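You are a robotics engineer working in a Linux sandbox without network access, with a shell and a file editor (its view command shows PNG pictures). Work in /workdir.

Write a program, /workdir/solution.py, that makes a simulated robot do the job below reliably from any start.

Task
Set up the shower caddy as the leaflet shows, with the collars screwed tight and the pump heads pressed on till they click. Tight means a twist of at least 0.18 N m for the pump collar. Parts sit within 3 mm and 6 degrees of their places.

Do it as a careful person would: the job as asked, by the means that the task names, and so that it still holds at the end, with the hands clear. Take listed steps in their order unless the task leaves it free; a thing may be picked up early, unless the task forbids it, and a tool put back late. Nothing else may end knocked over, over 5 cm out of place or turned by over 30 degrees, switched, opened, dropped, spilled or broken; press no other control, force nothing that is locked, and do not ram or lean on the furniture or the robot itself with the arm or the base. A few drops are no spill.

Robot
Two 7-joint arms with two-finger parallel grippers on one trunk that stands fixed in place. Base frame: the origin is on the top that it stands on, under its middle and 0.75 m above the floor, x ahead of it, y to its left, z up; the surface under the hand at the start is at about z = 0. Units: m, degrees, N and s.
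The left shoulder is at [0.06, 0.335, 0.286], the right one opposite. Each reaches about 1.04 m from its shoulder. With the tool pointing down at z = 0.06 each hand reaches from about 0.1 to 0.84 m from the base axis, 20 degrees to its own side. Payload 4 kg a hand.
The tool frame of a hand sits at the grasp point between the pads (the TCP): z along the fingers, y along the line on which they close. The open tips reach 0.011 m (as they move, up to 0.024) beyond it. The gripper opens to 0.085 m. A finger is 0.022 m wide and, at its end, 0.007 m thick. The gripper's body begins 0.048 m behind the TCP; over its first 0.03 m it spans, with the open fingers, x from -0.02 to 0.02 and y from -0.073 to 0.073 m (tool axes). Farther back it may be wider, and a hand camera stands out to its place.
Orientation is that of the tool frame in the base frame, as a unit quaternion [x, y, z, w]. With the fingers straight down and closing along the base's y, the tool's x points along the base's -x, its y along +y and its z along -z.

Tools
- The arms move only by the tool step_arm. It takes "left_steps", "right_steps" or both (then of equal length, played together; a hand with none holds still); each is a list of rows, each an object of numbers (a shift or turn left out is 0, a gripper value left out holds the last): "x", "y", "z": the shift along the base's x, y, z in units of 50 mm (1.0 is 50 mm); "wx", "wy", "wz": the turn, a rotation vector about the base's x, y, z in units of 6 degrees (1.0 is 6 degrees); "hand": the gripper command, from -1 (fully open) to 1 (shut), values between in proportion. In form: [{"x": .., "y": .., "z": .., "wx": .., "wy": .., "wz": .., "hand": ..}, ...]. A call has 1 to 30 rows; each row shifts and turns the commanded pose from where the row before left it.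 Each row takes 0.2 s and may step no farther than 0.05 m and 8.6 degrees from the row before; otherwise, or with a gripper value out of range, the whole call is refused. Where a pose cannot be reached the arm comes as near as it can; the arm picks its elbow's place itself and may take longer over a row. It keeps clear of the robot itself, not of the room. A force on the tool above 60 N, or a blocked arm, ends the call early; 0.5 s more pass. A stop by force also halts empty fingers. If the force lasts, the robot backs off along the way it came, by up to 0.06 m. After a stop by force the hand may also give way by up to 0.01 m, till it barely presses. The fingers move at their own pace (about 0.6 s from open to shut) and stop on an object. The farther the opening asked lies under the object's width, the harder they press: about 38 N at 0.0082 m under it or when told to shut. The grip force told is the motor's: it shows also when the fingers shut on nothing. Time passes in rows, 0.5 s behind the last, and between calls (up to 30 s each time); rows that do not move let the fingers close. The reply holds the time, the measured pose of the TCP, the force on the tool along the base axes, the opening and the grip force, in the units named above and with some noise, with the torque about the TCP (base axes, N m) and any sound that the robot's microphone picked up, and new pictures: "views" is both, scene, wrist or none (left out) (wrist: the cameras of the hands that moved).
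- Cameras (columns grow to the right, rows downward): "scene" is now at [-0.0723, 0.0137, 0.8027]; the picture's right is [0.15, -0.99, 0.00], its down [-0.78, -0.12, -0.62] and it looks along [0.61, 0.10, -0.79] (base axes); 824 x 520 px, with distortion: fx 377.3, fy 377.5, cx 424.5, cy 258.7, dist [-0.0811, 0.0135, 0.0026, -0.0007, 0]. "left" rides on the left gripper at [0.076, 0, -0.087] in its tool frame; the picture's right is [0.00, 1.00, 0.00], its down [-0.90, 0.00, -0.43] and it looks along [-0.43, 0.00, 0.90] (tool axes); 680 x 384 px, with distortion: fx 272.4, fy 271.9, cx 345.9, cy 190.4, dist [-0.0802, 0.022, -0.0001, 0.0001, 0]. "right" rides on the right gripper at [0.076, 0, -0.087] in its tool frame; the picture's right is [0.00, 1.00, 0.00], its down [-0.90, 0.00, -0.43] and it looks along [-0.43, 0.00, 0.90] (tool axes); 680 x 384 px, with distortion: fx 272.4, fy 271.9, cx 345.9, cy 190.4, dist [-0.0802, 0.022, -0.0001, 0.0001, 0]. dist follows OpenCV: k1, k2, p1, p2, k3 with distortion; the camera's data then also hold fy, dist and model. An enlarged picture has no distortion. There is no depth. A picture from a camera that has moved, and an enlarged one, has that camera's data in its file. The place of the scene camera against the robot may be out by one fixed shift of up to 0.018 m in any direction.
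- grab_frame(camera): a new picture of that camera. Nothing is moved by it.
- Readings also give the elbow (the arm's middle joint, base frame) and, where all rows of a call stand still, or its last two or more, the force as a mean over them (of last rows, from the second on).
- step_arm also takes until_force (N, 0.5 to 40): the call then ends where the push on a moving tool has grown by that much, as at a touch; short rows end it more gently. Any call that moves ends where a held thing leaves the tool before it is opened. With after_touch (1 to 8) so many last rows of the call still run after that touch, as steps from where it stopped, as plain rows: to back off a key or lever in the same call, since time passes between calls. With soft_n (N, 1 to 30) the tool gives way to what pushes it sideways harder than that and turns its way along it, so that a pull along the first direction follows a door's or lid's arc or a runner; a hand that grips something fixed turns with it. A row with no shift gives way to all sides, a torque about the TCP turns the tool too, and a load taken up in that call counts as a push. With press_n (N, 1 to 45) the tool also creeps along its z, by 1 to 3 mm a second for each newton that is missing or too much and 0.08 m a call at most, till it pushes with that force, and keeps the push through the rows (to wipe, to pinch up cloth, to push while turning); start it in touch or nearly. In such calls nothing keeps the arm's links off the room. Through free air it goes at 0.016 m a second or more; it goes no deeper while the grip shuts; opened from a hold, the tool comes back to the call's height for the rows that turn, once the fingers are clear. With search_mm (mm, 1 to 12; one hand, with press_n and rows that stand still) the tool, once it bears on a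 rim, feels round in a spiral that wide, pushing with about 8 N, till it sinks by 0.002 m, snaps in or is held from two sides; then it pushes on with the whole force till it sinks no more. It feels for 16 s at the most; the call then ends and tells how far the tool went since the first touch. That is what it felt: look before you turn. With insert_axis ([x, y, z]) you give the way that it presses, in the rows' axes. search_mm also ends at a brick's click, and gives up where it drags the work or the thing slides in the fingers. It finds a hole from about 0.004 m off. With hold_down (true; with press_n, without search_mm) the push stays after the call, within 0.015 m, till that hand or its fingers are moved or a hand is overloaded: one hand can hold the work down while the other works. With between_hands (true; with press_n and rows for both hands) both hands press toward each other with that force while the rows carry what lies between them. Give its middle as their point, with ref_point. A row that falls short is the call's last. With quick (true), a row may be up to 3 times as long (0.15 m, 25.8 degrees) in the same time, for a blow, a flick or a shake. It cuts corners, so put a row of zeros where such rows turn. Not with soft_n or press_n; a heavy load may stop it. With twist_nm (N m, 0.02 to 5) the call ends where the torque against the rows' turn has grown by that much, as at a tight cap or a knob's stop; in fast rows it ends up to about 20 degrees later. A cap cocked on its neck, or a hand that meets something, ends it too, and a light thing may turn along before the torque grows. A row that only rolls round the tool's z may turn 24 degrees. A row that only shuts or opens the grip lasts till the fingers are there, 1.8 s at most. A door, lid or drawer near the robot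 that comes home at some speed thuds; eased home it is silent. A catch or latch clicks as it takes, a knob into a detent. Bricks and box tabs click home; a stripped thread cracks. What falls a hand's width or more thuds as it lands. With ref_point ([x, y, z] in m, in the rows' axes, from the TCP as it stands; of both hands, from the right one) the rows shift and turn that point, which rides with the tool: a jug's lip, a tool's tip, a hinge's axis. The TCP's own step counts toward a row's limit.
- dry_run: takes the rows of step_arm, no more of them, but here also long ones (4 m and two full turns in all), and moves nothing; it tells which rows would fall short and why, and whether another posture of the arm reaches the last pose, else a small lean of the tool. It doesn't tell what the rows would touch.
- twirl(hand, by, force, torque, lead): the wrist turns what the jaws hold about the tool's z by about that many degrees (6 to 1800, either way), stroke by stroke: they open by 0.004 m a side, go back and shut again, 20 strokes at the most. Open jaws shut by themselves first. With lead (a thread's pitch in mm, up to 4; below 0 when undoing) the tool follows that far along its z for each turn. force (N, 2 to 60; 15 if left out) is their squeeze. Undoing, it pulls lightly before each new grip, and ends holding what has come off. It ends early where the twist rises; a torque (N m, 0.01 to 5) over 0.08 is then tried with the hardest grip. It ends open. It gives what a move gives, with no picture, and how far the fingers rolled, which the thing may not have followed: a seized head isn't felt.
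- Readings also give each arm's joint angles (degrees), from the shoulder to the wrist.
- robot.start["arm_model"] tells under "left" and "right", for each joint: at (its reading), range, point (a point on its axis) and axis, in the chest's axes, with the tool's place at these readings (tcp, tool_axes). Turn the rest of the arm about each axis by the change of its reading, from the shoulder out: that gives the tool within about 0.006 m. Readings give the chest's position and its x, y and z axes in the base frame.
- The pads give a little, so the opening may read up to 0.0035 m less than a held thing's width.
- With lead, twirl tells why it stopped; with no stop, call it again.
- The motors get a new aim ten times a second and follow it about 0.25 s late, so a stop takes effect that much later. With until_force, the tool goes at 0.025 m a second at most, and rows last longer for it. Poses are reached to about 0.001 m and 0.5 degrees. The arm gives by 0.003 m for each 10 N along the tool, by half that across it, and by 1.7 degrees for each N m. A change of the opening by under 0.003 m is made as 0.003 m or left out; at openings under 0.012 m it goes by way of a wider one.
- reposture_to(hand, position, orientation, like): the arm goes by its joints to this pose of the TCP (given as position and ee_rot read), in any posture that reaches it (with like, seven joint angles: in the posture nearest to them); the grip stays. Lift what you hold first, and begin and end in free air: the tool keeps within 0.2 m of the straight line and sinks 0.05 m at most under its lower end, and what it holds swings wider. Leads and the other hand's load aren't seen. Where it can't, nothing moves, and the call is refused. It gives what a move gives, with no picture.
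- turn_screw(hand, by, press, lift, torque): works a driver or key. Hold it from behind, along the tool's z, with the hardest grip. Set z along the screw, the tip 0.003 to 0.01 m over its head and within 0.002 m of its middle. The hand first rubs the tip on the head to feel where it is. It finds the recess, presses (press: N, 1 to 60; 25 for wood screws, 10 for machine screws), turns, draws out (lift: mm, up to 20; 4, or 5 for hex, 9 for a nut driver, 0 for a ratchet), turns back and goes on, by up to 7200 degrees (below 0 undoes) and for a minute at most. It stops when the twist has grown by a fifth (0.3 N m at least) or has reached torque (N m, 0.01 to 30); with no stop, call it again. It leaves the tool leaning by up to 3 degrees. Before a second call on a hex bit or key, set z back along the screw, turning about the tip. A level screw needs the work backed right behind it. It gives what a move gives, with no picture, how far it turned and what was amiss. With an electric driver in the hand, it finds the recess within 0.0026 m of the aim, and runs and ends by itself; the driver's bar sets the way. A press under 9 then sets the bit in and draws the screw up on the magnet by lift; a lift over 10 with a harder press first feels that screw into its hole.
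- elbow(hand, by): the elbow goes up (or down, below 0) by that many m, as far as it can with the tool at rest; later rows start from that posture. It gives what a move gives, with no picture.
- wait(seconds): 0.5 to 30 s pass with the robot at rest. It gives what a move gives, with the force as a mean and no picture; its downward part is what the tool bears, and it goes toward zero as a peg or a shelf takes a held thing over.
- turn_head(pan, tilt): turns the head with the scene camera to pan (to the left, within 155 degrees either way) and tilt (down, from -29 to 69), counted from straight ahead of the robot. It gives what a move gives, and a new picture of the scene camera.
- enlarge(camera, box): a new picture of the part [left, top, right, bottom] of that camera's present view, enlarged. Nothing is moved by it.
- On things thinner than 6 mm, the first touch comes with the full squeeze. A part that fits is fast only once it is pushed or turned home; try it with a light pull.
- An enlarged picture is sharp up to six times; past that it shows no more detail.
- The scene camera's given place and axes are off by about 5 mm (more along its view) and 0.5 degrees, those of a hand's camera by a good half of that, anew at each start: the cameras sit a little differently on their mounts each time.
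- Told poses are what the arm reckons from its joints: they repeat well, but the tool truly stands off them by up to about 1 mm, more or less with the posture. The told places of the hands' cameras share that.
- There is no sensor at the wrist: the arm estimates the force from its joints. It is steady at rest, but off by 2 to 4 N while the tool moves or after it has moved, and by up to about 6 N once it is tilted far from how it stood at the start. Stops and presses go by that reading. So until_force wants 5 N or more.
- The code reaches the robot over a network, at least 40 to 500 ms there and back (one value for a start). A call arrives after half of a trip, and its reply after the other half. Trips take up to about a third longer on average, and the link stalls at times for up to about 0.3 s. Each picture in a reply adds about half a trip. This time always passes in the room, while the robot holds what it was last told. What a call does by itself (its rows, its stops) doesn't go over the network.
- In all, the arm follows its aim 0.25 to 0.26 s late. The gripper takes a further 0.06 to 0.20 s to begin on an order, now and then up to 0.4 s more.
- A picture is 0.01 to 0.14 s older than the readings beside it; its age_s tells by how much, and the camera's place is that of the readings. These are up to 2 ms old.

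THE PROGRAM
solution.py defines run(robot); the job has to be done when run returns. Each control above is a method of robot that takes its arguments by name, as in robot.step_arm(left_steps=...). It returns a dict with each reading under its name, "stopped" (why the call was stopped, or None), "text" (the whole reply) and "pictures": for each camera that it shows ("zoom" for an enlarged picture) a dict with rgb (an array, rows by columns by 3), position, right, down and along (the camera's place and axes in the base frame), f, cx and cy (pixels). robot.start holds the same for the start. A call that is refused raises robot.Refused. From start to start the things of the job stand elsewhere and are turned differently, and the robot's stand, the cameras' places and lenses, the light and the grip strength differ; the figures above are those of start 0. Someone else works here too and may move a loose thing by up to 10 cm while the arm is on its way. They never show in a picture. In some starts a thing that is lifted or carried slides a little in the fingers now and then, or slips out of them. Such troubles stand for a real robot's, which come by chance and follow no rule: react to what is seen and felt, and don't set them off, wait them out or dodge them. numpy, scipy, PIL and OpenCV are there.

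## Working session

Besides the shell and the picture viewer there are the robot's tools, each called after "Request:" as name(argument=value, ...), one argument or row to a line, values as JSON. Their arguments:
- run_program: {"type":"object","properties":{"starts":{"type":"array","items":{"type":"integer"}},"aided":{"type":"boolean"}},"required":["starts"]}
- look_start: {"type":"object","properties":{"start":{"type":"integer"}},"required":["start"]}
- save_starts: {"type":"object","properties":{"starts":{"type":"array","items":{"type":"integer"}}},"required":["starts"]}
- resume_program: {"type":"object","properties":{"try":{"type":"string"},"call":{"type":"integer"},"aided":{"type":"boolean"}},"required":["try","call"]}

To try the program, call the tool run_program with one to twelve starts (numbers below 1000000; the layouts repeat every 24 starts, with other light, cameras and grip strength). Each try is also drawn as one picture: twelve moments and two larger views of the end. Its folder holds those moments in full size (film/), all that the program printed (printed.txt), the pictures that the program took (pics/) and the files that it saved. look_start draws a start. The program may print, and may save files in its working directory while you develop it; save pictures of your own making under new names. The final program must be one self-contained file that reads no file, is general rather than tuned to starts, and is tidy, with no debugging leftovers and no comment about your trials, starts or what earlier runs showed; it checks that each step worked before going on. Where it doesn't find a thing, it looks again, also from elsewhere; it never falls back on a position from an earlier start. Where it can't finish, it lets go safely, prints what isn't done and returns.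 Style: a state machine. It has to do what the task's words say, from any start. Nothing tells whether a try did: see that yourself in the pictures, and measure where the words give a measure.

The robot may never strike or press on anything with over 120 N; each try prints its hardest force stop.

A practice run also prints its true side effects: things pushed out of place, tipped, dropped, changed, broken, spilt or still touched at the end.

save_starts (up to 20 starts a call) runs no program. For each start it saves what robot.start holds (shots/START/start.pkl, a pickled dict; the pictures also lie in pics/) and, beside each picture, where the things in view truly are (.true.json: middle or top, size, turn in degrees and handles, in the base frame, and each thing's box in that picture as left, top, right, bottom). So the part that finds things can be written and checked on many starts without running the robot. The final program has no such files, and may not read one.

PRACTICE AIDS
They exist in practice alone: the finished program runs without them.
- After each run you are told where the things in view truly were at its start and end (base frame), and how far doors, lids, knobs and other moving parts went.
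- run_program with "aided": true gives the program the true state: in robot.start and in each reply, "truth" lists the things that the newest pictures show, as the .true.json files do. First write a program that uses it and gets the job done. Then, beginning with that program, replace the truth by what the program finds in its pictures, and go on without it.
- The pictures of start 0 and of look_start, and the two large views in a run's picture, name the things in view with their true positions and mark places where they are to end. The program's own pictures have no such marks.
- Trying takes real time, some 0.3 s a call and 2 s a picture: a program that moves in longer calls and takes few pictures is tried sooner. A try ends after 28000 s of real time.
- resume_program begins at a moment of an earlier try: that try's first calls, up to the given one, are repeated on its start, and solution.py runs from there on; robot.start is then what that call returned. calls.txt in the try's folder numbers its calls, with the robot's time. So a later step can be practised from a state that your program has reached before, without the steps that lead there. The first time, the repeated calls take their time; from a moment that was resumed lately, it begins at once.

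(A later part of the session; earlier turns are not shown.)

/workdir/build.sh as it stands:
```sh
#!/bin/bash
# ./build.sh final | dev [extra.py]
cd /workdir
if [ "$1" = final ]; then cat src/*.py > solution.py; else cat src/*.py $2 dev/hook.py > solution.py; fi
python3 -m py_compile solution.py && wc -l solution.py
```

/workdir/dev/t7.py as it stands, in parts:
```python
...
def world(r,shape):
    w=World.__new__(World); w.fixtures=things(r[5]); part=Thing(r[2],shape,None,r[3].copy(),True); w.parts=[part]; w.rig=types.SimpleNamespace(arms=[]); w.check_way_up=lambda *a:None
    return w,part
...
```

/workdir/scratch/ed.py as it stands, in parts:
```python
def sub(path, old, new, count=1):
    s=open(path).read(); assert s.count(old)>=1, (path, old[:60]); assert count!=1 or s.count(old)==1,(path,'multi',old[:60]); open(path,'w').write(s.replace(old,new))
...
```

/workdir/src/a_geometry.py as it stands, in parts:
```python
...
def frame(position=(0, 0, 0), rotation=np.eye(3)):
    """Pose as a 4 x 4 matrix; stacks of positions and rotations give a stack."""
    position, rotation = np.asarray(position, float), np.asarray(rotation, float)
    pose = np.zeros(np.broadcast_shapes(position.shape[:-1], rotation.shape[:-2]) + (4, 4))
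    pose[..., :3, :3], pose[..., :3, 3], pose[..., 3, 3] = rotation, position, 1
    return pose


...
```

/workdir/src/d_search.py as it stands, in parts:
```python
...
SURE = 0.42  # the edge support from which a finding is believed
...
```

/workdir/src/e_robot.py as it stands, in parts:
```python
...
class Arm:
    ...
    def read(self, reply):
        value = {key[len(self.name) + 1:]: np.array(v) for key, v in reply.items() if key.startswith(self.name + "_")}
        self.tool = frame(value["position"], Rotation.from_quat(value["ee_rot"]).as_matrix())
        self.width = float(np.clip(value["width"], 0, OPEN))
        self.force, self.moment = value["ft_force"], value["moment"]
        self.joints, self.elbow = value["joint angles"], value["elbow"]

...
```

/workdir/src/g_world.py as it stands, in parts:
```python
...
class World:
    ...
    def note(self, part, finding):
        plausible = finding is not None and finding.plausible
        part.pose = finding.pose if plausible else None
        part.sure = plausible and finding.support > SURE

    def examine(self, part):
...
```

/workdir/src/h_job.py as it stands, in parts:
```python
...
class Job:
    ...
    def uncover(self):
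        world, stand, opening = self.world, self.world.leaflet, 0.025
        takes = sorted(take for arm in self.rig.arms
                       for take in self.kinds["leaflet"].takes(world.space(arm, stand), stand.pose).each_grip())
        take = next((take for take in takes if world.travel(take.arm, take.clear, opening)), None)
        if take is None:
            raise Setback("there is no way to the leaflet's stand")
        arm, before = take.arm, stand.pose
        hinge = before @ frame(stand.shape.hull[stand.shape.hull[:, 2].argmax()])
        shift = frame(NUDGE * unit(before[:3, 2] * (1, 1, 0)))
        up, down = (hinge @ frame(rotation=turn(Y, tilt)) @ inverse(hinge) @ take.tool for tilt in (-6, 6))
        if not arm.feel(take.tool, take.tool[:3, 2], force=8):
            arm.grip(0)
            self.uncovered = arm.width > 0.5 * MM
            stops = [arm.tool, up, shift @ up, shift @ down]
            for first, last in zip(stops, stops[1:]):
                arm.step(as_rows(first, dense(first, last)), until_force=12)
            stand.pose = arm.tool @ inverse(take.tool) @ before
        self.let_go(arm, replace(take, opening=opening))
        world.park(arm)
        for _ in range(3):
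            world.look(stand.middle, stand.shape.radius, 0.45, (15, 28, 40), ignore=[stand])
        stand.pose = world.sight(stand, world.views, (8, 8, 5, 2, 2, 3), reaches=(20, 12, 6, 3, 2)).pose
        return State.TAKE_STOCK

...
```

```bash
cd /workdir; cat src/b_models.py
```

```text
# ------------------------------------------------------- models of the things

ORDER = ("teal", "purple", "orange")  # as the leaflet shows them, from the end away from the dish
BOTTLE_X = (-128.2, -53.1, 22.0)  # caddy frame in mm: x toward the dish's end, the slots at -y
ROW_Y, SLOT_Y, BRUSH_X, DISH_X = 14.9, -36.2, 73.0, 128.1
CADDY_TOP = 30.0
HEAD_TOP = 20.3 * MM
ALONG_X = turn(Y, 90)


def caddy_shape():
    shape = Shape("grey").box((336, 108, CADDY_TOP - 2.5), (0, 0, CADDY_TOP / 2 + 1.25), upright=7.5)
    for x in BOTTLE_X:
        shape.outline((51.4, 51.4), (x, ROW_Y, CADDY_TOP)).outline((51.3, 4.6), (x, SLOT_Y, CADDY_TOP))
    return shape.outline((23.4, 33.5), (BRUSH_X, ROW_Y, CADDY_TOP)).outline((59.4, 86.5), (DISH_X, 0, CADDY_TOP))


def bottle_shape(colour):
    shape = Shape(colour).box((50, 50, 95), (0, 0, 47.5), 2.8, 2.8)
    for yaw in (0, 90, 180, 270):
        face = turn(Z, yaw) @ turn(X, 90)
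        shape.outline((40.3, 40.3), 25 * face[:, 2] + 56 * Z, face)
    return shape.cylinder(25.2, 95, 111.4).bore(19.5, 111.4, 1)


def tube_shape():
    shape = Shape("white", 2).cylinder(24.3, 0, 2, rims=(1,))
    shape.cylinder(14, 2, 18).cylinder(9, 18, 26.8, rims=()).cylinder(7, 26.8, 35.4, rims=(1,))
    return shape.cylinder(16.3, -31, 0, rims=()).cylinder(10, -37, -31, drawn=False).cylinder(5, -99.5, -40, rims=())


def collar_shape():
    shape = Shape("chrome white grey black", 2).cylinder(33.6, 0, 18.5).bore(14.7, 18.5, 1).bore(28.3, 0, -1)
    shape.skin = shape.skin[np.abs(shape.skin[:, 5]) > 0.5]
    return shape


def head_shape():
    shape = Shape("black chrome", 2).cylinder(19, 0, 14, rims=(-1,)).bore(8.5, 0, -1).cylinder(23, 15.8, 19.4)
    shape.edges = shape.edges[(shape.edges[:, 13] == 0) | (shape.edges[:, 11] >= 0)]
    shape.cylinder(6.1, 12, 27, (0, 0, 15.8), ALONG_X, rims=())
    return shape.cylinder(5.4, 0, 6, (26.5, 0, 15.8), turn(Y, 125), rims=(1,))


def plate_shape(colour):
    return Shape(colour, 2).box((50, 3.7, 34), (0, 0, 17), 0.6, 0.6).lettering(40, 1.9, (22, 24))


def dish_shape():
    shape = Shape("white chrome").box((58, 85, 22), (0, 0, 11), 3.9, 0.6).outline((50, 77.3), (0, 0, 22))
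    shape.add_skin(np.array(list(itertools.product(spaced(-22, 22, 8), spaced(-36, 36, 8), [20]))), Z, 64)
    walls = Shape().box((58, 85, 4), (0, 0, 2))
    for side in (-1, 1):
        walls.box((4, 85, 22), (27 * side, 0, 11)).box((58, 4, 22), (0, 40.5 * side, 11))
    shape.hollow = walls.solids
    return shape


def grid_shape():
    shape = Shape("timber")
    for x in (-24, -8, 8, 24):
        shape.box((9.7, 85, 8), (x, 0, 11), 0.7, 0.7)
    for y in (-31.7, 31.7):
        shape.box((49, 11.5, 7), (0, y, 3.5), 0.7, 0.7)
    return shape


def soap_shape():
    return Shape("green").box((44, 70, 22), (0, 0, 11), 3.7, 3.7)


def brush_shape():
    shape = Shape("timber", 2).box((11, 32, 88), (0, 0, 44), 1.5, 1.5)
    bare = shape.skin[(shape.skin[:, 3] == 0) | (np.abs(shape.skin[:, 2] - 44 * MM) > 39 * MM)]
    shape.step = 4
    shape.box((21.5, 25.5, 75.5), (0, 0, 44)).skin = bare
    return shape


def rack_shape():
    """The board with the rack for the tubes, the pegs for the heads and a holder; origin under the middle tube."""
    shape = Shape("wood", 5).box((270, 230, 10), (95, 0, 5)).box((40, 220, 8), (0, 0, 112))
    for y in (-106, 106):
        shape.box((40, 8, 98), (0, y, 59))
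    for y in (-75, 0, 75):
        shape.cylinder(16, 10, 22, (125, y, 0), drawn=False).cylinder(7, 22, 31, (125, y, 0), drawn=False)
    for side in (-1, 1):
        shape.box((45, 5, 14), (195.3, 15 * side, 17)).box((5, 25, 14), (195.3 + 20 * side, 0, 17), drawn=False)
    return shape


def tray_shape(stocked=False):
    """The board with the slots for the name plates, with or without them; origin under the middle slot."""
    shape = Shape("wood", 5).box((270, 230, 12), (19.5, 0, 6), upright=6)
    skin, shape.step = shape.skin, 2.5
    for y in (-75, 0, 75) if stocked else ():
        shape.box((3.7, 50, 26), (0, y, 25))
    shape.skin = skin
    return shape


def leaflet_shape():
    """Origin under the middle of the sheet's lower edge, x out of its printed side."""
    slope = turn(Y, -30)
    shape = Shape("white chrome grey", 10, trust=0.3).box((2, 420, 296), slope @ (-1, 0, 148) + 4 * Z, axes=slope)
    shape.box((188, 420, 2.5), (-99, 0, 1.25))
    return shape.box((90, 280, 150), (-140, 0, 77), drawn=False)


def tub_shape():
    return Shape("white chrome orange", 8, trust=0.6).box((312, 222, 75), (0, 0, 37.5), upright=22).outline((296, 206), (0, 0, 75))


# --------------------------------------------------------- model of the robot

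OPEN = 0.085
PAD_LENGTH = 38.0
OVERHEAD = 0.14  # with the wrist nearer than this to the shoulder's axis, the arm may flip over


def tip_reach(opening):
    """How far the fingertips stand beyond the TCP."""
    return (23.6 - 57.15 + np.sqrt(57.15 ** 2 - (opening / MM / 2 - 6.2) ** 2)) * MM


@functools.lru_cache(maxsize=None)
def hand_shape(opening):
    """Gripper, camera and wrist in the tool frame; the first two solids are the pads."""
    half, tip = opening / MM / 2, tip_reach(opening) / MM
    shape = Shape()

    def block(x, y, z):
        low, high = np.sort([x, y, z]).T
        shape.box(high - low, (low + high) / 2, drawn=False)

    def link(start, end, width):
        way = np.r_[0, np.subtract(end, start)]
        shape.box((width, 14, norm(way) + 12), np.r_[0, start] + way / 2,
                  axes=np.c_[X, np.cross(unit(way), X), unit(way)], drawn=False)

    for s in (-1, 1):
        block((-11, 11), (s * half, s * (half + 6.7)), (tip - PAD_LENGTH, tip))
    for s in (-1, 1):
        block((-8, 8), (s * (half + 6.7), s * (half + 13)), (tip - 46, tip - 6.5))
        block((-14, 14), (s * (half + 1), s * (half + 26)), (tip - 55, tip - 42))
    for s in (-1, 1):
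        link((s * (half + 25.5), tip - 51), (s * (54 + 0.22 * half), -68 - 0.013 * half ** 2), 28)
        link((s * (half + 7), tip - 46), (s * 12.7, -86), 39)
    block((-20, 20), (-25, 25), (-78, -48))
    block((-30, 30), (-45, 45), (-100, -76))
    block((-52, -36), (-20, 20), (-118, -85))
    shape.cylinder(77, -150, -86, drawn=False)
    block((62, 97), (-22, 22), (-116, -84))
    block((36, 66), (-10, 10), (-126, -100))
    block((30, 82), (-46, 46), (-185, -132))
    return shape.cylinder(86, -260, -150, drawn=False)


def surface_points(solids, steps):
    """Points all over the solids' surfaces, with the index of the solid that each lies on."""
    points, owners = [], []
    for i, (pose, half, is_round, step) in enumerate(zip(solids.poses, solids.halves, solids.rounds, steps)):
        ticks = [np.linspace(-1, 1, int(np.ceil(2 * h / step)) + 1) for h in half]
        grid = np.stack(np.meshgrid(*ticks), -1).reshape(-1, 3)
        grid = grid[np.abs(grid).max(1) > 0.999]
        if is_round:
            grid[:, :2] = unit(grid[:, :2]) * np.abs(grid[:, :2]).max(1, keepdims=True)
        points.append(apply(pose, grid * half))
        owners.append(np.full(len(grid), i))
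    return np.vstack(points), np.concatenate(owners)


@functools.lru_cache(maxsize=None)
def hand_points(opening, coarse=False):
    """Points on the hand in the tool frame, and the room that each needs."""
    solids = hand_shape(opening).solids
    steps, needs = np.repeat([[3.7, 1], [5, 2.5], [7, 4.5], [9, 7.5], [15, 14]], [2, 4, 4, 6, 2], 0).T * MM
    points, owners = surface_points(solids, np.maximum(2 * steps, 0.014) if coarse else steps)
    corner = np.maximum(np.abs(points[:, [0, 2]] - (0, tip_reach(opening) - 0.019)) - (0.006, 0.014), 0)
    keep = (owners > 1) | (norm(corner) < 5.3 * MM) | coarse
    keep &= solids.grown(-MM).distances(points).min(0) > 0
    return points[keep], needs[owners[keep]]


def hand_probes(opening):
    """A few points of the hand, for a first rough check."""
    half, tip = opening / 2 + 0.004, tip_reach(opening)
    corners = [(0.011, half, tip), (0.011, half, tip - 0.02), (0.014, half + 0.022, tip - 0.05), (0.02, 0.02, -0.048),
               (0.014, 0.06, -0.075), (0.03, 0.045, -0.08)]
    mirrored = np.array(corners)[:, None] * np.array(list(itertools.product((-1, 1), (-1, 1), [1])))
    return np.vstack([mirrored.reshape(-1, 3), (0.097, 0, -0.084), (0.062, 0, -0.084), (-0.052, 0, -0.085)])


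class Kinematics:
    """The joints of one arm, from the robot's own model of it."""

    def __init__(self, name, start, tool):
        model = start["arm_model"][name]
        self.side, self.tool = 1 if name == "left" else -1, tool
        self.points, self.axes = np.array(model["point"]) + start["chest position"], unit(np.array(model["axis"]))
        self.readings, self.ranges = np.array(model["at"]), np.array(model["range"]).T
        self.shoulder, elbow, wrist = self.points[[1, 3, 5]]
        self.upper, self.fore, self.hand = norm(elbow - self.shoulder), norm(wrist - elbow), norm(tool[:3, 3] - wrist)

    def wrist(self, tools):
        return tools[..., :3, 3] - self.hand * tools[..., :3, 2]

    def solve(self, tools):
        """Joint angles with the elbow at its highest, and the least margin to a limit (below 0: out of reach)."""
        way = self.wrist(tools) - self.shoulder
        span, level = norm(way), norm(way[..., :2])
        a, b = self.upper, self.fore
        swing = heading(way) + self.side * np.degrees(0.0065 / np.maximum(level, 0.05))
        bend = np.degrees(np.arccos(np.clip((span ** 2 - a * a - b * b) / (2 * a * b), -1, 1)))
        lift = np.degrees(np.arctan2(level, way[..., 2])
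                          - np.arccos(np.clip((a * a + span ** 2 - b * b) / (2 * a * span), -1, 1)))
        rest = np.swapaxes(turn(Z, swing) @ turn(Y, lift + bend), -1, -2) @ tools[..., :3, :3] @ turn(Z, 180)
        twist, fold = heading(rest[..., :, 2]), angle_between(rest[..., :, 2], Z)
        roll = twist + heading(rest[..., 2, :] * (-1, 1, 1))
        through = np.abs(twist) > 90  # the wrist is bent the other way
        twist = wrapped(twist + 180 * through) * np.minimum(fold / 45, 1)
        roll = wrapped(roll - twist)
        joints = [-self.side * swing, lift, 0 * lift, bend, self.side * twist, fold * (1 - 2 * through), self.side * roll]
        margins = [bend - 10, 142 - bend, 114 - fold, 168 - np.abs(roll), 300 * (level - OVERHEAD)]
        return np.stack(joints, -1), np.min(margins, 0)

    def elbows(self, tools):
        joints, _ = self.solve(tools)
        return self.shoulder + self.upper * (turn(Z, -self.side * joints[..., 0]) @ turn(Y, joints[..., 1]))[..., 2]

    def link_points(self, tools, elbows):
        """Points along the middle of the upper arm, the forearm and the wrist."""
        wrists = self.wrist(tools)
        return np.concatenate([np.linspace(self.shoulder, elbows, 8)[3:], np.linspace(elbows, wrists, 7),
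                               [wrists + 0.04 * tools[:, :3, 2]]]).swapaxes(0, 1)

    def track(self, joints, tools):
        """Follow close poses with the least joint motion, as the arm does: the last joints and all elbows, or None."""
        levels = norm((self.wrist(tools) - self.shoulder)[:, :2])
        if levels.min() < min(OVERHEAD + 0.02, levels[0], levels[-1]) - 0.01:
            return None
        elbows = []
        for tool in [*tools, tools[-1], tools[-1]]:
            turns = turn(self.axes, joints - self.readings)
            hinges = frame(self.points - np.einsum("nij,nj->ni", turns, self.points), turns)
            chain = np.array(list(itertools.accumulate(hinges, np.matmul)))
            points, axes = apply(chain, self.points[:, None])[:, 0], spin(chain, self.axes[:, None])[:, 0]
            pose = chain[-1] @ self.tool
            error, free = difference(tool, pose), np.ones(7, bool)
            jacobian = np.c_[np.cross(axes, pose[:3, 3] - points), axes].T
            for _ in range(2):
                part = jacobian * free
                step = np.degrees(part.T @ np.linalg.solve(part @ part.T + 1e-5 * np.eye(6), error))
                free &= (joints + step > self.ranges[0] + 2) & (joints + step < self.ranges[1] - 2)
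            if np.abs(step).max() > 25 or norm(error[:3]) > 0.03 or norm(error[3:]) > 0.2:
                return None
            joints = joints + step * free
            elbows.append(points[3])
        elbows = np.array(elbows[1:-1])
        sunk = (self.elbows(tools) - elbows)[:, 2]
        return (joints, elbows) if norm(error) < 0.004 and sunk.max() < max(sunk[0], 0) + 0.08 else None


def sweep(start, end, extra_turns, fractions):
    """Poses along a straight move: the tool's z swings over directly, the roll may go the long way round."""
    swing = np.cross(start[:3, 2], end[:3, 2])
    swing = unit(swing) * np.radians(angle_between(start[:3, 2], end[:3, 2]))
    swung = rotation_of(swing) @ start[:3, :3]
    roll = heading(swung.T @ end[:3, 0]) + 360 * extra_turns
    rotations = rotation_of(fractions[:, None] * swing) @ start[:3, :3] @ turn(Z, roll * fractions)
    size = norm(end[:3, 3] - start[:3, 3]), np.hypot(roll, np.degrees(norm(swing)))
    return frame(start[:3, 3] + fractions[:, None] * (end[:3, 3] - start[:3, 3]), rotations), size


def paced(start, end, extra_turns=0, stride=0.048):
    """The poses of the rows of one straight move that starts and ends gently."""
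    _, (length, angle) = sweep(start, end, extra_turns, np.ones(1))
    need = max(length / stride, angle / 8.3)
    for count in itertools.count(1):
        speeds = np.minimum(1, 0.36 * np.minimum(np.arange(count) + 1, np.arange(count, 0, -1)))
        if speeds.sum() >= need:
            return sweep(start, end, extra_turns, np.cumsum(speeds) / speeds.sum())[0]


def as_rows(start, poses):
    rows = []
    for pose in poses:
        twist = difference(pose, start)
        values = np.r_[twist[:3] / 0.05, np.degrees(twist[3:]) / 6]
        rows.append(dict(zip(("x", "y", "z", "wx", "wy", "wz"), values.tolist())))
        start = pose
    return rows
```

```bash
cd /workdir; cat scratch/ed.py; cat dev/hook.py | head -120; ls runs | tail -20
```

```text
def sub(path, old, new, count=1):
    s=open(path).read(); assert s.count(old)>=1, (path, old[:60]); assert count!=1 or s.count(old)==1,(path,'multi',old[:60]); open(path,'w').write(s.replace(old,new))
def between(path, a, b, new):
    s=open(path).read(); assert s.count(a)==1,(path,a,s.count(a)); i=s.index(a); j=len(s) if b is None else s.index(b,i+1); open(path,'w').write(s[:i]+new+s[j:])
A,B,C,D,E,F,G,H=['/workdir/src/'+n+'.py' for n in 'a_geometry b_models c_vision d_search e_robot f_planning g_world h_job'.split()]


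# ---- development logging (not part of the final program)
import pickle as _pickle, time as _time, traceback as _tb
_LOG = open('log.txt', 'w'); _REC = []; _ST = dict(n=0, t=0, truth=None, t0=_time.time())
def _log(*a):
    print(f"[{_ST['n']} {_ST['t']:.0f}s]", *a, file=_LOG, flush=True)
def _p(p):
    return 'None' if p is None else f"{(p[:3,3]*1000).round(1).tolist()} y{heading(p[:3,0]):.1f} t{angle_between(p[:3,2],Z):.1f}"
def _r(v, k=1): return np.round(v, k).tolist()
class _Spy:
    def __init__(s, robot): s._r = robot; s.start = robot.start; s.Refused = robot.Refused
    def __getattr__(s, name):
        f = getattr(s._r, name)
        def call(**k):
            try: r = f(**k)
            except s._r.Refused as e:
                _log('REFUSED', name, e); raise
            _ST['last'] = r; _ST['n'] += 1; _ST['t'] = r.get('t', _ST['t'])
            for pic in r.get('pictures', {}).values(): pic['n'] = _ST['n']
            if r.get('truth'): _ST['truth'] = r['truth']
            extra = [l for l in r['text'].split('\n') if l and not l.startswith(('t:', 'left_', 'right_', 'chest', 'head pan', 'truth', 'left joints allow', 'right joints allow', 'stops so far'))] if name not in ('enlarge', 'grab_frame', 'turn_head') else []
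            if r.get('stopped') or extra or name in ('elbow', 'reposture_to'):
                h = k.get('hand') or ('left' if 'left_steps' in k else 'right')
                _log('   ', name, h, {a: b for a, b in k.items() if not a.endswith('steps') and a not in ('hand', 'position', 'orientation', 'like')}, '|'.join(extra).replace('the force on the tool changed by as much as was asked; the commanded pose now lies on the row\'s line, as far along', 'FORCE')[:600], 'F', r.get(h + '_ft_force'), 'w', r.get(h + '_width'))
            return r
        return call
_view_init = View.__init__
def _vi(s, picture, camera, robot=Solids()):
    _view_init(s, picture, camera, robot); s.n = picture.get('n', 0)
    if s.n: _REC.append(('view', s.n, {k: v for k, v in picture.items() if k != 'rgb'}, robot.poses, robot.halves, robot.rounds, camera.mount, camera.table, id(camera), _ST['truth'], camera.slop))
View.__init__ = _vi
def _wrap(cls, name, after):
    f = getattr(cls, name)
    def g(s, *a, **k):
        t = _time.time(); r = f(s, *a, **k); after(s, r, _time.time() - t, *a, **k); return r
    g.__name__ = name; setattr(cls, name, g)
def _truth(thing, pose=None):
    if not _ST['truth'] or thing.pose is None: return ''
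    m = apply(thing.pose if pose is None else pose, thing.shape.middle)
    c = [t for t in _ST['truth'] if thing.name.split()[-1] == t['name'].split()[-1] and norm(np.array(t['centre']) - m) < 0.03]
    return f" TRUE{_r((np.array(c[0]['centre']) - m) * 1000)} t{c[0].get('tilt')} y{c[0].get('yaw')}" if c else ''
def _world(w): return [(t.name, None if t.pose is None else t.pose.copy()) for t in w.fixtures + w.parts]
def _sight(w, f, dt, thing, views, *a, **k):
    if 'quiet' in _ST: return _ST['quiet'].append(f)
    if thing.name == 'caddy' and a[0][0] == 5 and f.support < _ST['near'] + 0.08: return
    _ST['near'] = f.support
    d = difference(f.pose, thing.pose); sol = solids_of(w.others(thing))
    each = '/'.join('%.2f:%.1f' % edge_support(thing.shape, f.pose, [v], sol) for v in views)
    _log(f'  sight {thing.name} #{[v.n for v in views]} d{_r(d[:3]*1000)} r{_r(np.degrees(d[3:]))} p{f.support:.2f} ({each}) c{f.colour:.2f}{"" if f.fits else " UNFIT"}' + _truth(thing, f.pose))
    for v in views: _REC.append(('sight', v.n, thing.name, thing.pose.copy(), f.pose, [(t.name, t.pose.copy()) for t in w.others(thing)], a, k, [v.n for v in views]))
_wrap(World, 'sight', _sight)
_wrap(World, 'note', lambda w, r, dt, part, f: _log(f'  note {part.name}', f and f'{_p(f.pose)} p{f.support:.2f} c{f.colour:.2f} s{f.score:.2f}' + _truth(part)))
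_wrap(World, 'look', lambda w, r, dt, m, *a, **k: _log(f'  look {_r(m,2)} #{w.views and w.views[-1].n} eye {w.views and _r(w.views[-1].eye,2)} {dt:.0f}s'))
def _fix(w, r, dt):
    for t in w.fixtures: _log('  fixture', t.name, _p(t.pose), _truth(t))
    for c in [a.camera for a in w.rig.arms] + [w.rig.scene]: d = difference(c.mount, np.eye(4)); _log('  mount', _r(d[:3] * 1000), _r(np.degrees(d[3:]), 2))
_wrap(World, 'find_fixture', lambda w, f, dt, t, *a: _log(f'  fixfind {t.name}', f and f'{_p(f.pose)} p{f.support:.2f} {dt:.0f}s'))
_wrap(World, 'seek', lambda w, r, dt, part, *a: _log(f'  SOUGHT {part.name} {r} {dt:.0f}s'))
_wrap(Arm, 'step', lambda a, r, dt, rows, **k: k.get('until_force') == 12 and _log('  step', len(rows), _p(a.tool), 'F', a.force, 'M', a.moment, 'w', a.width))
_wrap(World, 'survey_fixtures', _fix); _wrap(World, 'survey_parts', _fix)
_wrap(Arm, 'feel', lambda a, r, dt, *x, **k: _log(f'  feel met={r} tool {_p(a.tool)} part {_p(a.load.pose) if a.load else ""} F{_r(a.force)}'))
_wrap(Arm, 'grip', lambda a, r, dt, o: _log(f'  grip {o} w={a.width}'))
_wrap(Arm, 'push_down', lambda a, r, dt, *x, **k: _log(f'  push {x} {k} tool {_p(a.tool)} part {_p(a.load.pose) if a.load else ""} F{_r(a.force)}'))
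_sl = World.fit_load
def _sight_load(w, arm, views, *a):
    _ST['quiet'] = []; before = arm.hold.copy(); part = arm.load; p0 = part.pose.copy(); f = _sl(w, arm, views, *a); q = _ST.pop('quiet')
    lo = q[-1]; dl = difference(inverse(arm.tool) @ lo.pose, before); sol = solids_of(w.others(part))
    each = '/'.join('%.2f:%.1f' % edge_support(part.shape, f.pose, [v], sol) for v in views)
    _log(f'  held {part.name} #{[v.n for v in views]} firm p{q[0].support:.2f} loose p{lo.support:.2f} {_r(dl[:3]*1000)} {_r(np.degrees(dl[3:]))} {"SLID" if f is lo else "firm"} ({each})' + _truth(part, f.pose))
    for v in views: _REC.append(('sight', v.n, part.name, p0, f.pose, [(t.name, t.pose.copy()) for t in w.others(part)], (), dict(tool=arm.tool.copy(), width=arm.width), [v.n for v in views]))
    return f
World.fit_load = _sight_load
def _mv(p):
    return f'{p.arm.name} cost {p.cost:.1f} lean {angle_between(p.take.grip.tool[:3,2],-Z):.0f} w {p.take.grip.width*1000:.0f} open {p.take.opening}/{p.leave.opening if p.leave else "PICKUP"}' + (' THEN ' + _mv(p.then) if p.then else '')
def _state(name):
    f = getattr(Job, name)
    def g(s):
        w = s.world; _ST['job'] = s
        _REC.append(('state', _ST['n'], name, _world(w), [(a.tool, a.joints, a.width) for a in s.rig.arms], w.table and w.table.sides, _ST.setdefault('all', list(s.steps)).index(s.step),
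                     dict(sure=[t.sure for t in w.parts], steps=[(t.part and w.parts.index(t.part), t.fast, t.done) for t in _ST['all']], last=[t.last for t in w.parts], mounts=[(c.mount.copy(), c.table) for c in [s.rig.scene] + [a.camera for a in s.rig.arms]],
                          loads=[(a.load and w.parts.index(a.load), a.hold, a.held_width) for a in s.rig.arms])))
        if name not in ('choose', 'find', 'plan', 'approach', 'grasp', 'carry', 'align', 'lower', 'push', 'release', 'check'): _log('STATE', name)
        t = _time.process_time()
        try: r = f(s)
        except (Setback, ValueError) as e:
            _log('SETBACK', s.step.kind.name, 'in', name, ':', e if isinstance(e, Setback) else _tb.format_exc()); _pickle.dump(_REC, open('rec.pkl', 'wb')); raise
        if name == 'plan' and r in (State.APPROACH, State.CARRY):
            _log(f'== {s.part.name} {_mv(s.move)} from {_p(s.part.pose)} cpu {_time.process_time()-t:.0f}s real {_time.time()-_ST["t0"]:.0f}s')
        return r
    g.__name__ = name; setattr(Job, name, g)
for _n in State:
    if _n is not State.DONE: _state(_n.name.lower())
_run = run
def run(robot):
    _REC.append(('start', {k: v for k, v in robot.start.items()}))
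    try: _run(_Spy(robot))
    except BaseException:
        _log(_tb.format_exc()); print(_tb.format_exc()[-400:])
    finally:
        _log('END real', round(_time.time() - _ST['t0']), 'cpu', round(_time.process_time()), 'MB', __import__('resource').getrusage(0).ru_maxrss // 1024)
        _pickle.dump(_REC, open('rec.pkl', 'wb'))
029_start66
029_start72
030_start55
030_start61
030_start73
030_start78
030_start83
030_start86
030_start87
031_start100
031_start88
031_start91
031_start92
031_start93
031_start94
031_start98
032_start33
032_start57
033_start33
033_start57
```

```bash
cd /workdir; grep -n "fixture\|note collar\|SOUGHT\|STATE" runs/033_start57/log.txt | cut -c1-150 | tail -50; grep -n "class Shape" -A22 src/a_geometry.py
```

```text
1:[0 0s] STATE survey
26:[42 108s]   fixture caddy [480.7, -153.1, -0.1] y59.0 t0.0  TRUE[0.3, 0.1, -1.2] t0 y59.0
27:[42 108s]   fixture rack [420.9, 188.8, -0.1] y0.1 t0.0 
28:[42 108s]   fixture tray [478.9, -470.2, -0.0] y-2.0 t0.0 
29:[42 108s]   fixture leaflet [318.0, 156.2, 206.8] y-152.8 t102.7 
30:[42 108s]   fixture tub [155.0, -648.5, -0.0] y-0.4 t0.0 
41:[42 108s]   note collar [616.1, 290.9, 9.8] y158.6 t0.0 p0.62 c0.72 s3.21 TRUE[-0.1, -0.9, -0.1] t0 y-33.0
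42:[42 108s]   note collar [480.1, 281.8, 9.8] y108.9 t0.0 p0.60 c0.95 s3.06
43:[42 108s]   note collar [430.9, -789.9, 12.3] y-12.2 t56.3 p0.40 c0.87 s1.36
48:[54 146s]   fixture caddy [480.6, -153.1, -0.1] y59.0 t0.0  TRUE[0.4, 0.1, -1.1] t0 y59.0
49:[54 146s]   fixture rack [421.0, 188.8, -0.1] y0.1 t0.0 
50:[54 146s]   fixture tray [479.1, -470.2, -0.0] y-2.0 t0.0 
51:[54 146s]   fixture leaflet [318.0, 156.2, 206.8] y-152.8 t102.7 
52:[54 146s]   fixture tub [155.0, -648.5, -0.0] y-0.4 t0.0 
56:[54 146s] STATE take_stock
78:[63 160s]   SOUGHT brush True 8s
81:[69 171s]   note collar [422.3, -796.6, 12.5] y111.2 t77.5 p0.32 c-0.60 s-0.16
82:[72 176s]   note collar [400.8, 107.2, -0.9] y161.3 t5.8 p0.23 c0.39 s0.56
86:[85 202s]   note collar [407.3, 112.4, 3.1] y-134.0 t22.9 p0.23 c0.42 s0.79
88:[90 211s]   note collar [419.5, 134.6, 21.4] y54.9 t34.4 p0.26 c0.47 s0.74
96:[107 240s]   note collar [408.2, 114.2, 5.2] y37.9 t26.6 p0.22 c0.36 s0.63
99:[111 247s]   note collar [505.2, -558.1, 26.1] y7.8 t48.0 p0.45 c-0.08 s0.64
101:[115 256s]   note collar [399.8, 137.8, 24.5] y-131.6 t59.8 p0.19 c0.15 s0.60
103:[118 262s]   note collar [525.6, -571.1, 28.2] y152.3 t131.1 p0.41 c0.06 s0.00
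107:[126 277s]   note collar [525.0, -564.7, -3.3] y25.2 t8.5 p0.39 c0.23 s0.28
109:[130 284s]   note collar [424.7, 100.1, 24.1] y-173.1 t71.3 p0.28 c0.31 s0.73
113:[141 302s]   note collar [412.0, 90.4, 0.1] y22.6 t3.0 p0.25 c0.39 s0.73
115:[146 312s]   note collar [491.5, -572.0, 25.5] y116.1 t136.2 p0.40 c-0.31 s0.29
117:[149 318s]   note collar [433.1, -822.5, 11.4] y127.5 t33.4 p0.18 c-0.74 s0.01
119:[152 323s]   note collar [490.5, -534.7, 50.9] y-136.8 t78.0 p0.15 c-0.06 s-0.00
121:[156 330s]   note collar [438.4, -822.2, 10.1] y-7.0 t33.9 p0.29 c-0.68 s0.06
123:[159 336s]   SOUGHT collar False 177s
124:[159 336s] STATE uncover
137:[177 378s] STATE take_stock
157:[183 382s]   note collar [506.9, -557.5, 24.3] y-119.1 t48.6 p0.49 c0.17 s0.64
160:[188 392s]   note collar [510.2, -561.0, 20.3] y-132.2 t48.3 p0.40 c-0.13 s0.35
162:[192 400s]   note collar [570.0, 107.4, 28.9] y-178.3 t95.1 p0.34 c0.00 s0.37
165:[197 408s]   note collar [564.8, 125.0, 26.2] y-6.4 t78.3 p0.34 c-0.42 s0.18
167:[201 416s]   note collar [523.4, -565.3, -4.5] y71.2 t5.5 p0.40 c0.19 s0.36
172:[212 435s]   note collar [525.1, -545.2, 29.4] y4.3 t79.3 p0.20 c0.05 s0.49
176:[217 447s]   note collar [480.0, -540.0, 16.4] y133.1 t107.9 p0.40 c-0.03 s0.09
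179:[223 465s]   note collar [661.4, -722.5, 28.4] y120.3 t134.0 p0.49 c-0.93 s0.56
181:[226 476s]   note collar [529.7, -585.3, 31.2] y91.3 t71.6 p0.26 c-0.13 s0.20
184:[231 501s]   note collar [330.6, 187.9, 0.0] y159.3 t0.0 p0.55 c0.93 s2.00
187:[239 518s]   note collar [330.7, 188.1, 0.0] y40.9 t0.0 p0.58 c0.92 s3.05
188:[239 518s]   SOUGHT collar True 133s
162:class Shape:
163-    """A rigid model built in millimetres: solids, edge samples and coloured surface samples."""
164-
165-    def __init__(self, colours="", step=3.0, trust=1.0):
166-        self.colours, self.step = frozenset(colours.split()), step
167-        self.trust = trust  # weight of the colour against the edges
168-        self.solids = Solids()
169-        self.edges = np.zeros((0, 14))  # core point, tangent, two face normals, radius, owner
170-        self.skin = np.zeros((0, 7))  # point, normal, area
171-        self.marks = np.zeros((0, 6))  # point and normal of print that tells which way is up
172-        self.hull = np.zeros((0, 3))
173-        self.hollow = None  # finer solids, where a finger may reach inside
174-
175-    @property
176-    def middle(self):
177-        return (self.hull.min(0) + self.hull.max(0)) / 2
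178-
179-    @property
180-    def radius(self):
181-        return norm(self.hull - self.middle).max()
182-
183-    @property
184-    def upset(self):
```

```bash
cd /workdir; python3 - <<'E'
import re,glob
rows=[]
for f in sorted(glob.glob('runs/*/log.txt')):
    L=open(f).read().split('\n')
    for i,l in enumerate(L):
        m=re.search(r'note collar \[(.*?)\] y(\S+) t(\S+) p(\S+) c(\S+) s(\S+)(.*)',l)
        if m:
            p=[float(x) for x in m.group(1).split(',')]
            rows.append((f[5:-8],l.split()[0][1:],p,float(m.group(3)),float(m.group(4)),float(m.group(5)),float(m.group(6)),m.group(7)))
print(len(rows))
for r in rows:
    if r[4]>0.42 and r[5]>-0.2 and r[6]<1.7 and (r[5]>0 or r[4]>0.52): print(*r)
E
```

```text
602
013_start22 202 [351.7, 375.1, 5.8] 22.5 0.55 0.9 1.26 
016_start22 173 [300.2, 160.4, 15.2] 61.0 0.52 0.62 1.04 
018_start13 189 [436.9, -137.8, 114.4] 0.6 0.65 0.04 0.58 
018_start2 226 [464.4, -110.9, 114.7] 1.1 0.66 -0.02 0.57 
019_start5 138 [499.9, 80.4, 121.4] 0.0 0.72 0.72 1.45  TRUE[-10.9, -1.4, 11.3] t0 y66.0
019_start5 143 [487.9, 79.5, 134.3] 2.1 0.71 0.41 1.61  TRUE[0.7, -0.5, -1.5] t0 y66.0
019_start6 151 [202.5, 216.5, 10.0] 0.0 0.5 0.66 1.03 
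020_start0 288 [157.3, 226.3, 130.4] 90.3 0.63 -0.0 1.04 
020_start0 293 [163.4, 232.8, 26.7] 90.1 0.69 0.0 0.39 
020_start1 223 [600.7, -21.1, 121.7] 97.5 0.69 -0.01 0.92  TRUE[16.3, 15.0, -5.5] t0 y171.0
020_start1 231 [540.6, -4.9, 114.2] 0.9 0.63 -0.02 0.43 
020_start1 236 [540.3, -4.8, 114.3] 1.1 0.69 0.06 0.69 
020_start12 440 [448.3, 213.6, 20.3] 5.3 0.51 0.58 1.21  TRUE[-23.1, -3.2, 0.5] t5 y79.0
020_start12 467 [597.7, -132.3, 111.0] 3.7 0.71 -0.08 0.22 
020_start12 509 [448.2, 249.7, 19.6] 13.3 0.46 0.86 1.55  TRUE[1.3, -0.2, 0.4] t5 y67.0
020_start12 571 [511.1, 202.7, -1.5] 4.7 0.56 0.57 0.95  TRUE[-16.6, -6.1, 22.3] t5 y93.0
020_start12 625 [493.8, 195.8, 20.2] 4.2 0.54 0.39 1.6  TRUE[-0.4, 0.2, 0.6] t5 y93.0
020_start15 225 [219.5, 103.1, 10.0] 0.0 0.47 0.66 1.64 
020_start5 382 [374.5, 82.6, 26.0] 159.1 0.68 0.6 1.19 
021_start6 246 [197.0, 227.9, 10.0] 0.0 0.62 0.47 0.78 
021_start6 266 [196.7, 221.1, 15.6] 20.9 0.53 0.79 0.94 
024_start50 242 [292.0, 29.4, 9.3] 35.7 0.72 -0.0 1.27 
030_start73 240 [347.3, 362.6, 25.5] 119.1 0.64 0.01 0.94 
030_start83 258 [485.0, -22.4, 105.4] 1.4 0.68 -0.1 0.4 
033_start33 60 [431.7, -365.7, 46.2] 54.0 0.62 -0.07 0.95 
033_start33 185 [505.5, -556.1, 25.7] 48.1 0.52 0.23 0.78 
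033_start33 205 [429.0, -386.6, 60.9] 90.7 0.49 0.87 0.87 
033_start57 183 [506.9, -557.5, 24.3] 48.6 0.49 0.17 0.64 
```

```bash
cd /workdir/scratch; python3 - <<'E'
from ed import *
sub(A,'''        self.trust = trust  # weight of the colour against the edges
''','''        self.trust = trust  # weight of the colour against the edges
        self.chance_score = 0.0  # the score that a search may reach where the thing is not
''')
sub(B,'''    shape.skin = shape.skin[np.abs(shape.skin[:, 5]) > 0.5]
''','''    shape.skin, shape.chance_score = shape.skin[np.abs(shape.skin[:, 5]) > 0.5], 1.0  # its side is a mirror
''')
sub(G,'''        part.sure = plausible and finding.support > SURE
''','''        part.sure = plausible and finding.support > (SURE if finding.score > part.shape.chance_score else 0.6)
''')
sub(H,'''        arm, before = take.arm, stand.pose
        hinge''','''        arm, before = take.arm, stand.pose
        world.first_view.robot += stand.solids
        for part in self.loose_parts:
            if part.pose is None and part.last is None:  # to be sought first where the edge of the stand's foot lay
                part.last = before @ frame(stand.shape.hull[:, 0].min() * X)
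        hinge''')
E
cd ..; cat src/e_robot.py; cat src/c_vision.py | sed -n 1,140p
```

```text
# ---------------------------------------------------------- driving the robot

DOWN = np.diag([1.0, -1.0, -1.0])  # fingers down, hand camera on the side away from the robot


class Setback(Exception):
    """A step did not work; the state machine looks again and tries anew."""


class Mishap(Setback):
    """Something fell, was bumped or was moved, so things may no longer be where they were."""


def rod(start, end, radius):
    along = unit(end - start)
    across = unit(np.cross(along, (0.3, 0.5, 0.1)))
    pose = frame((start + end) / 2, np.c_[across, np.cross(along, across), along])
    return Solids(pose, (radius, radius, norm(end - start) / 2 + 0.7 * radius), [True])


def hand_command(opening):
    return float(np.clip(1 - 2 * opening / OPEN, -1, 1))


class Arm:
    """One arm with its gripper and hand camera, and its latest readings."""

    def __init__(self, name, robot):
        self.name, self.robot = name, robot
        self.load = None  # the thing in the fingers
        self.hold = None  # its pose in the tool frame
        self.held_width = 0.0  # the opening when it was taken
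        self.heard = ""  # the sounds during its calls
        self.read(robot.start)
        self.kinematics = Kinematics(name, robot.start, self.tool)
        self.home = frame((0.40, 0.46 * self.kinematics.side, 0.41), DOWN)
        self.camera = Camera()
        self.lens = View(robot.start["pictures"][name], self.camera)
        self.told_mount = inverse(self.tool) @ self.lens.told

    def read(self, reply):
        value = {key[len(self.name) + 1:]: np.array(v) for key, v in reply.items() if key.startswith(self.name + "_")}
        self.tool = frame(value["position"], Rotation.from_quat(value["ee_rot"]).as_matrix())
        self.width = float(np.clip(value["width"], 0, OPEN))
        self.force, self.moment = value["ft_force"], value["moment"]
        self.joints, self.elbow = value["joint angles"], value["elbow"]

    @property
    def opening(self):
        return round(self.width, 3)

    @property
    def parked(self):
        return self.error(self.home) < 0.02

    @property
    def has_load(self):
        return self.width > max(self.held_width - 0.008, 0.5 * self.held_width)

    def check_load(self):
        if not self.has_load:
            raise Mishap("it has slipped out of the fingers")

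    @property
    def mount(self):
        return self.told_mount @ self.camera.mount

    def solids_at(self, tool, elbow=None):
        elbow = self.kinematics.elbows(tool) if elbow is None else elbow
        return (hand_shape(self.opening).solids.moved(tool) + rod(self.kinematics.shoulder, elbow, 0.06)
                + rod(elbow, self.kinematics.wrist(tool), 0.055))

    @property
    def solids(self):
        return self.solids_at(self.tool, self.elbow)

    def call(self, control, **arguments):
        reply = getattr(self.robot, control)(**arguments)
        self.read(reply)
        self.heard += " ".join(line for line in reply["text"].splitlines() if line.startswith("heard"))
        if self.load:
            self.load.pose = self.tool @ self.hold
        return reply

    def step(self, rows, **options):
        """Play rows, in as many calls as it takes, till one is stopped."""
        for first in range(0, len(rows), 30):
            reply = self.call("step_arm", **{self.name + "_steps": rows[first:first + 30]}, **options)
            if reply["stopped"]:
                break
        return reply

    def follow(self, poses, opening=None, settle=1):
        """Move through free air; anything that stops the move is a mishap."""
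        rows = as_rows(self.tool, poses) + [{} for _ in range(settle)]
        if opening is not None:
            rows[0]["hand"] = hand_command(opening)
        reply = self.step(rows)
        if reply["stopped"]:
            raise Mishap(f"the {self.name} arm was stopped: {reply['stopped']}")

    def straight(self, goal, stride=0.03, **options):
        self.follow(paced(self.tool, goal, stride=stride), **options)

    def error(self, goal):
        """How far the tool is off a pose, counting a degree as two millimetres."""
        twist = difference(goal, self.tool)
        return norm(twist[:3]) + 2 * MM * np.degrees(norm(twist[3:]))

    def feel(self, goal, axis, force=6):
        """Line up with a pose along an axis and go there slowly. True if something was met on the way."""
        length = max((goal - self.tool)[:3, 3] @ axis, MM)
        left = np.r_[np.arange(0, min(length, 0.03), 0.003), np.arange(0.03, length, 0.005)][::-1]
        poses = shifted(goal, -left[:, None] * axis)
        reply = self.step(as_rows(self.tool, [*paced(self.tool, poses[0], stride=0.01), *poses[1:]]), until_force=force)
        return bool(reply["stopped"])

    def push_down(self, force, seconds, slant=0.13, **options):
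        """Push with the aim slanted toward the shoulder, since the arm gives way outward as well as upward."""
        axis = unit(slant * unit((self.kinematics.shoulder - self.tool[:3, 3]) * (1, 1, 0)) - Z)
        self.step([{} for _ in range(round(seconds / 0.2))], press_n=force, insert_axis=axis.tolist(), **options)

    def ease(self, slant=0.18):
        """Take back a push; till then the arm aims deeper than it stands."""
        self.push_down(2, 1.8, slant)

    def grip(self, opening):
        self.step([{"hand": hand_command(opening)}, {}])

    def raise_elbow(self, slack):
        sunk = self.kinematics.elbows(self.tool)[2] - self.elbow[2]
        if sunk > slack:
            self.call("elbow", hand=self.name, by=float(sunk))

    def reposture(self, goal):
        """Go by the joints, into the posture that the plans count on."""
        self.call("reposture_to", hand=self.name, position=goal[:3, 3].tolist(),
                  orientation=Rotation.from_matrix(goal[:3, :3]).as_quat().tolist(),
                  like=self.kinematics.solve(goal)[0].tolist())


class Rig:
    """Both arms and the head."""

    def __init__(self, robot):
        self.robot = robot
        self.arms = [Arm(name, robot) for name in ("left", "right")]
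        self.scene, self.lens = Camera(slop=0.8 * MM, play=12 * MM), None
        self.feet = sum((rod(arm.kinematics.shoulder * (1, 1, 0), arm.kinematics.shoulder, 0.065) for arm in self.arms),
                        rod(np.zeros(3), 0.25 * Z, 0.065))
        self.body = self.feet + rod(np.zeros(3), 0.75 * Z, 0.065)

    def other(self, arm):
        return self.arms[arm is self.arms[0]]

    @property
    def solids(self):
        return (self.arms[0].solids + self.arms[1].solids + self.feet).grown(MM)

    def overview(self):
        self.lens = View(self.robot.turn_head(pan=0, tilt=56)["pictures"]["scene"], self.scene, self.solids)
        return self.lens

    def enlarged(self, name, lens, points):
        picture = self.robot.enlarge(camera=name, box=lens.box_round(points))["pictures"]["zoom"]
        return View(picture, lens.camera, self.solids)

    def glance(self, points):
        """The scene camera's picture of some points."""
        return self.enlarged("scene", self.lens, points)

    def shoot(self, arm, points):
        """A hand camera's picture of some points."""
        arm.lens.told = arm.tool @ arm.told_mount
        return self.enlarged(arm.name, arm.lens, points)

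    def stereo(self, arm, points):
        return [self.shoot(arm, points), self.glance(points)]


def dome(middle, radius):
    """Points on the upper half of a sphere."""
    directions = np.array(list(itertools.product((-1, 0, 1), (-1, 0, 1), (0, 1))), float)
    return middle + radius * unit(directions)


# ------------------------------------------------------------------- vision

# Colours relative to the table's, as (brightness, red over green, blue over green) in logarithms:
# the share of the picture, the mean, and the lower triangle of the spread.
COLOURS = {
    "table": (4, -0.01, 0.00, 0.00, 0.160, -0.002, 0.015, 0.005, -0.001, 0.017),
    "wood": (3, 0.04, 0.17, -0.14, 0.177, -0.008, 0.023, 0.013, -0.010, 0.024),
    "floor": (1, -1.15, 0.42, -0.12, 0.250, 0, 0.080, 0, 0, 0.060),
    "other": (1, -0.60, 0.10, -0.05, 0.600, 0, 0.400, 0, 0, 0.400),
    "grey": (1, -0.33, 0.05, 0.09, 0.141, 0.004, 0.015, 0.004, 0.001, 0.018),
    "white": (1, 0.11, 0.09, 0.01, 0.182, -0.020, 0.026, 0.029, -0.021, 0.027),
    "black": (1, -0.78, 0.13, -0.03, 0.254, 0.000, 0.043, -0.010, -0.074, 0.040),
    "chrome": (0.5, -0.41, 0.11, 0.02, 0.332, -0.025, 0.030, 0.028, -0.038, 0.032),
    "bristle": (0.5, -0.46, 0.24, -0.28, 0.299, -0.013, 0.070, 0.021, -0.101, 0.036),
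    "timber": (1, -0.25, 0.30, -0.38, 0.310, -0.034, 0.025, 0.062, -0.042, 0.049),
    "green": (1, 0.03, -0.05, -0.23, 0.200, -0.007, 0.032, 0.020, 0.008, 0.029),
    "teal": (1, -0.50, -0.53, -0.02, 0.274, 0.062, 0.268, 0.010, -0.029, 0.032),
    "purple": (1, -0.41, 0.38, 0.57, 0.233, -0.021, 0.085, -0.023, 0.140, 0.098),
    "orange": (1, -0.51, 0.57, -0.58, 0.271, -0.048, 0.089, 0.075, -0.146, 0.098),
}


@dataclass
class Camera:
    """What is learnt about a camera: the error of its told pose and the colour in which it shows the table."""
    mount: np.ndarray = field(default_factory=lambda: np.eye(4))
    table: np.ndarray = None
    slop: float = 0.0  # how far its pictures may disagree with where the hands reckon they are
    play: float = 4 * MM  # how far it may sit from its told place

    def balance(self, views, area):
        """Learn the table's colour as the commonest tint at some points, most of which lie on bare table."""
        samples = []
        for view in views:
            pixels, _ = view.project(area)
            x, y = pixels[view.contains(pixels) & ~view.robot.hide(view.eye, area)].astype(int).T
            samples.append(np.log(cv2.blur(view.rgb, (3, 3))[y, x] + 10.0))
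        samples = np.vstack(samples)
        tints = samples[:, [0, 2]] - samples[:, 1:2]
        weights = np.exp(-0.5 * (norm(tints - thinned(tints, 300)[:, None]) / 0.03) ** 2)
        weight = weights[weights.sum(1).argmax()]
        weight *= samples[:, 1] >= np.quantile(samples[weight > 0.5, 1], 0.25)  # leave out the shadows
        self.table = weight @ samples / weight.sum()


class View:
    """One picture with its camera and with the robot's own solids as they stood."""

    def __init__(self, picture, camera, robot=Solids()):
        self.rgb = np.ascontiguousarray(picture["rgb"])
        left, _, right = np.linalg.svd(np.c_[picture["right"], picture["down"], picture["along"]])
        self.told = frame(picture["position"], left @ right)
        self.camera, self.robot = camera, robot
        self.focal = np.array([picture["f"], picture.get("fy", picture["f"])])
        self.middle = np.array([picture["cx"], picture["cy"]])
        self.lens = np.array(picture.get("dist", np.zeros(5)), float)
        self.size = np.array(self.rgb.shape[1::-1])

    @property
    def pose(self):
        return self.told @ self.camera.mount

    @property
    def eye(self):
        return self.pose[:3, 3]

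    def project(self, points):
        """Pixel places and depths."""
        pose = self.pose
        local = (points - pose[:3, 3]) @ pose[:3, :3]
        depth = np.maximum(local[..., 2], 1e-3)
        flat = local[..., :2] / depth[..., None]
        if self.lens.any():
            k1, k2, p1, p2, _ = self.lens
            x, y = flat[..., 0], flat[..., 1]
            r2 = np.minimum(x * x + y * y, 4)
            flat = flat * (1 + r2 * (k1 + k2 * r2))[..., None] + np.stack(
                [2 * p1 * x * y + p2 * (r2 + 2 * x * x), p1 * (r2 + 2 * y * y) + 2 * p2 * x * y], -1)
        return flat * self.focal + self.middle, depth

    def rays(self, pixels):
        """Directions of unit depth through the pixels."""
        flat = ((pixels - self.middle) / self.focal).reshape(-1, 1, 2)
        flat = cv2.undistortPoints(flat, np.eye(3), self.lens)[:, 0]
        return spin(self.pose, np.c_[flat, np.ones(len(flat))])

    def contains(self, pixels, margin=2):
        return ((pixels > margin) & (pixels < self.size - 1 - margin)).all(-1)

    def box_round(self, points):
        """The part of the picture that shows the points, no smaller than is sharp when enlarged; else the whole."""
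        pixels, _ = self.project(points)
        low, high = np.maximum(pixels.min(0), 0), np.minimum(pixels.max(0), self.size)
        if (high - low).min() < 4:
            low, high = 0, self.size
        half = np.clip((high - low) / 2 + 3, self.size / 11, self.size / 2)
        middle = np.clip((low + high) / 2, half, self.size - half)
        return np.r_[middle - half, middle + half].astype(int).tolist()

    @functools.lru_cache(maxsize=14)
    def slopes(self, blur):
        """Colour gradients along x and y, as step heights relative to the local brightness."""
        smooth = cv2.GaussianBlur(self.rgb.astype(np.float32), (0, 0), blur)
        level = cv2.GaussianBlur(smooth.mean(2), (0, 0), 2 + 2 * blur)[..., None] + 30
        gain = np.float32(2.5 * np.hypot(blur, 1) / 8) / level
        return [cv2.Sobel(smooth, -1, *order) * gain for order in ((1, 0), (0, 1))]

    def chances(self):
        """Each colour's chance at each pixel, in 255ths; a clipped channel counts as at least that bright."""
        smooth = cv2.GaussianBlur(self.rgb.astype(np.float32), (0, 0), 0.8)
        red, green, blue = cv2.split(np.log(smooth + 10) - self.camera.table.astype(np.float32))
        light, warm, cool = (red + green + blue) / 3, red - green, blue - green
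        clipped = smooth[..., 0] > 248, smooth[..., 1] > 248
        chances = {}
        for name, (share, l, w, c, ll, wl, ww, cl, cw, cc) in COLOURS.items():
            first = (light - l) / ll
            second, third = warm - w - wl * first, cool - c - cl * first
            second = np.where(clipped[0] & (second < 0), 0.2 * second, second) / ww
            third = (np.where(clipped[1] & (third > 0), 0.3 * third, third) - cw * second) / cc
            chances[name] = share / (ll * ww * cc) / np.square(np.square(5 + first ** 2 + second ** 2 + third ** 2))
        total = sum(chances.values())
        return {name: (255 * chance / total).astype(np.uint8) for name, chance in chances.items()}

    def chance(self, colours):
        return sum(self.chances[name] for name in colours) * np.float32(1 / 255)


def sample(image, pixels):
    """Bilinear values at a 2-D array of pixel places."""
    return cv2.remap(image, pixels.astype(np.float32), None, cv2.INTER_LINEAR, borderMode=cv2.BORDER_REPLICATE)


@dataclass
class Match:
    """Model edge points of one view with the picture's edges across them."""
    points: np.ndarray
    normals: np.ndarray
```

```bash
cd /workdir; ./build.sh dev; cd scratch && python3 -c "import runpy; runpy.run_path('../solution.py')" && echo ok; df -h /workdir | tail -1; du -sh /workdir/runs
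```

```text
2981 solution.py
ok
/dev/vda        252G  6.3G   75G   8% /
4.7G	/workdir/runs
```

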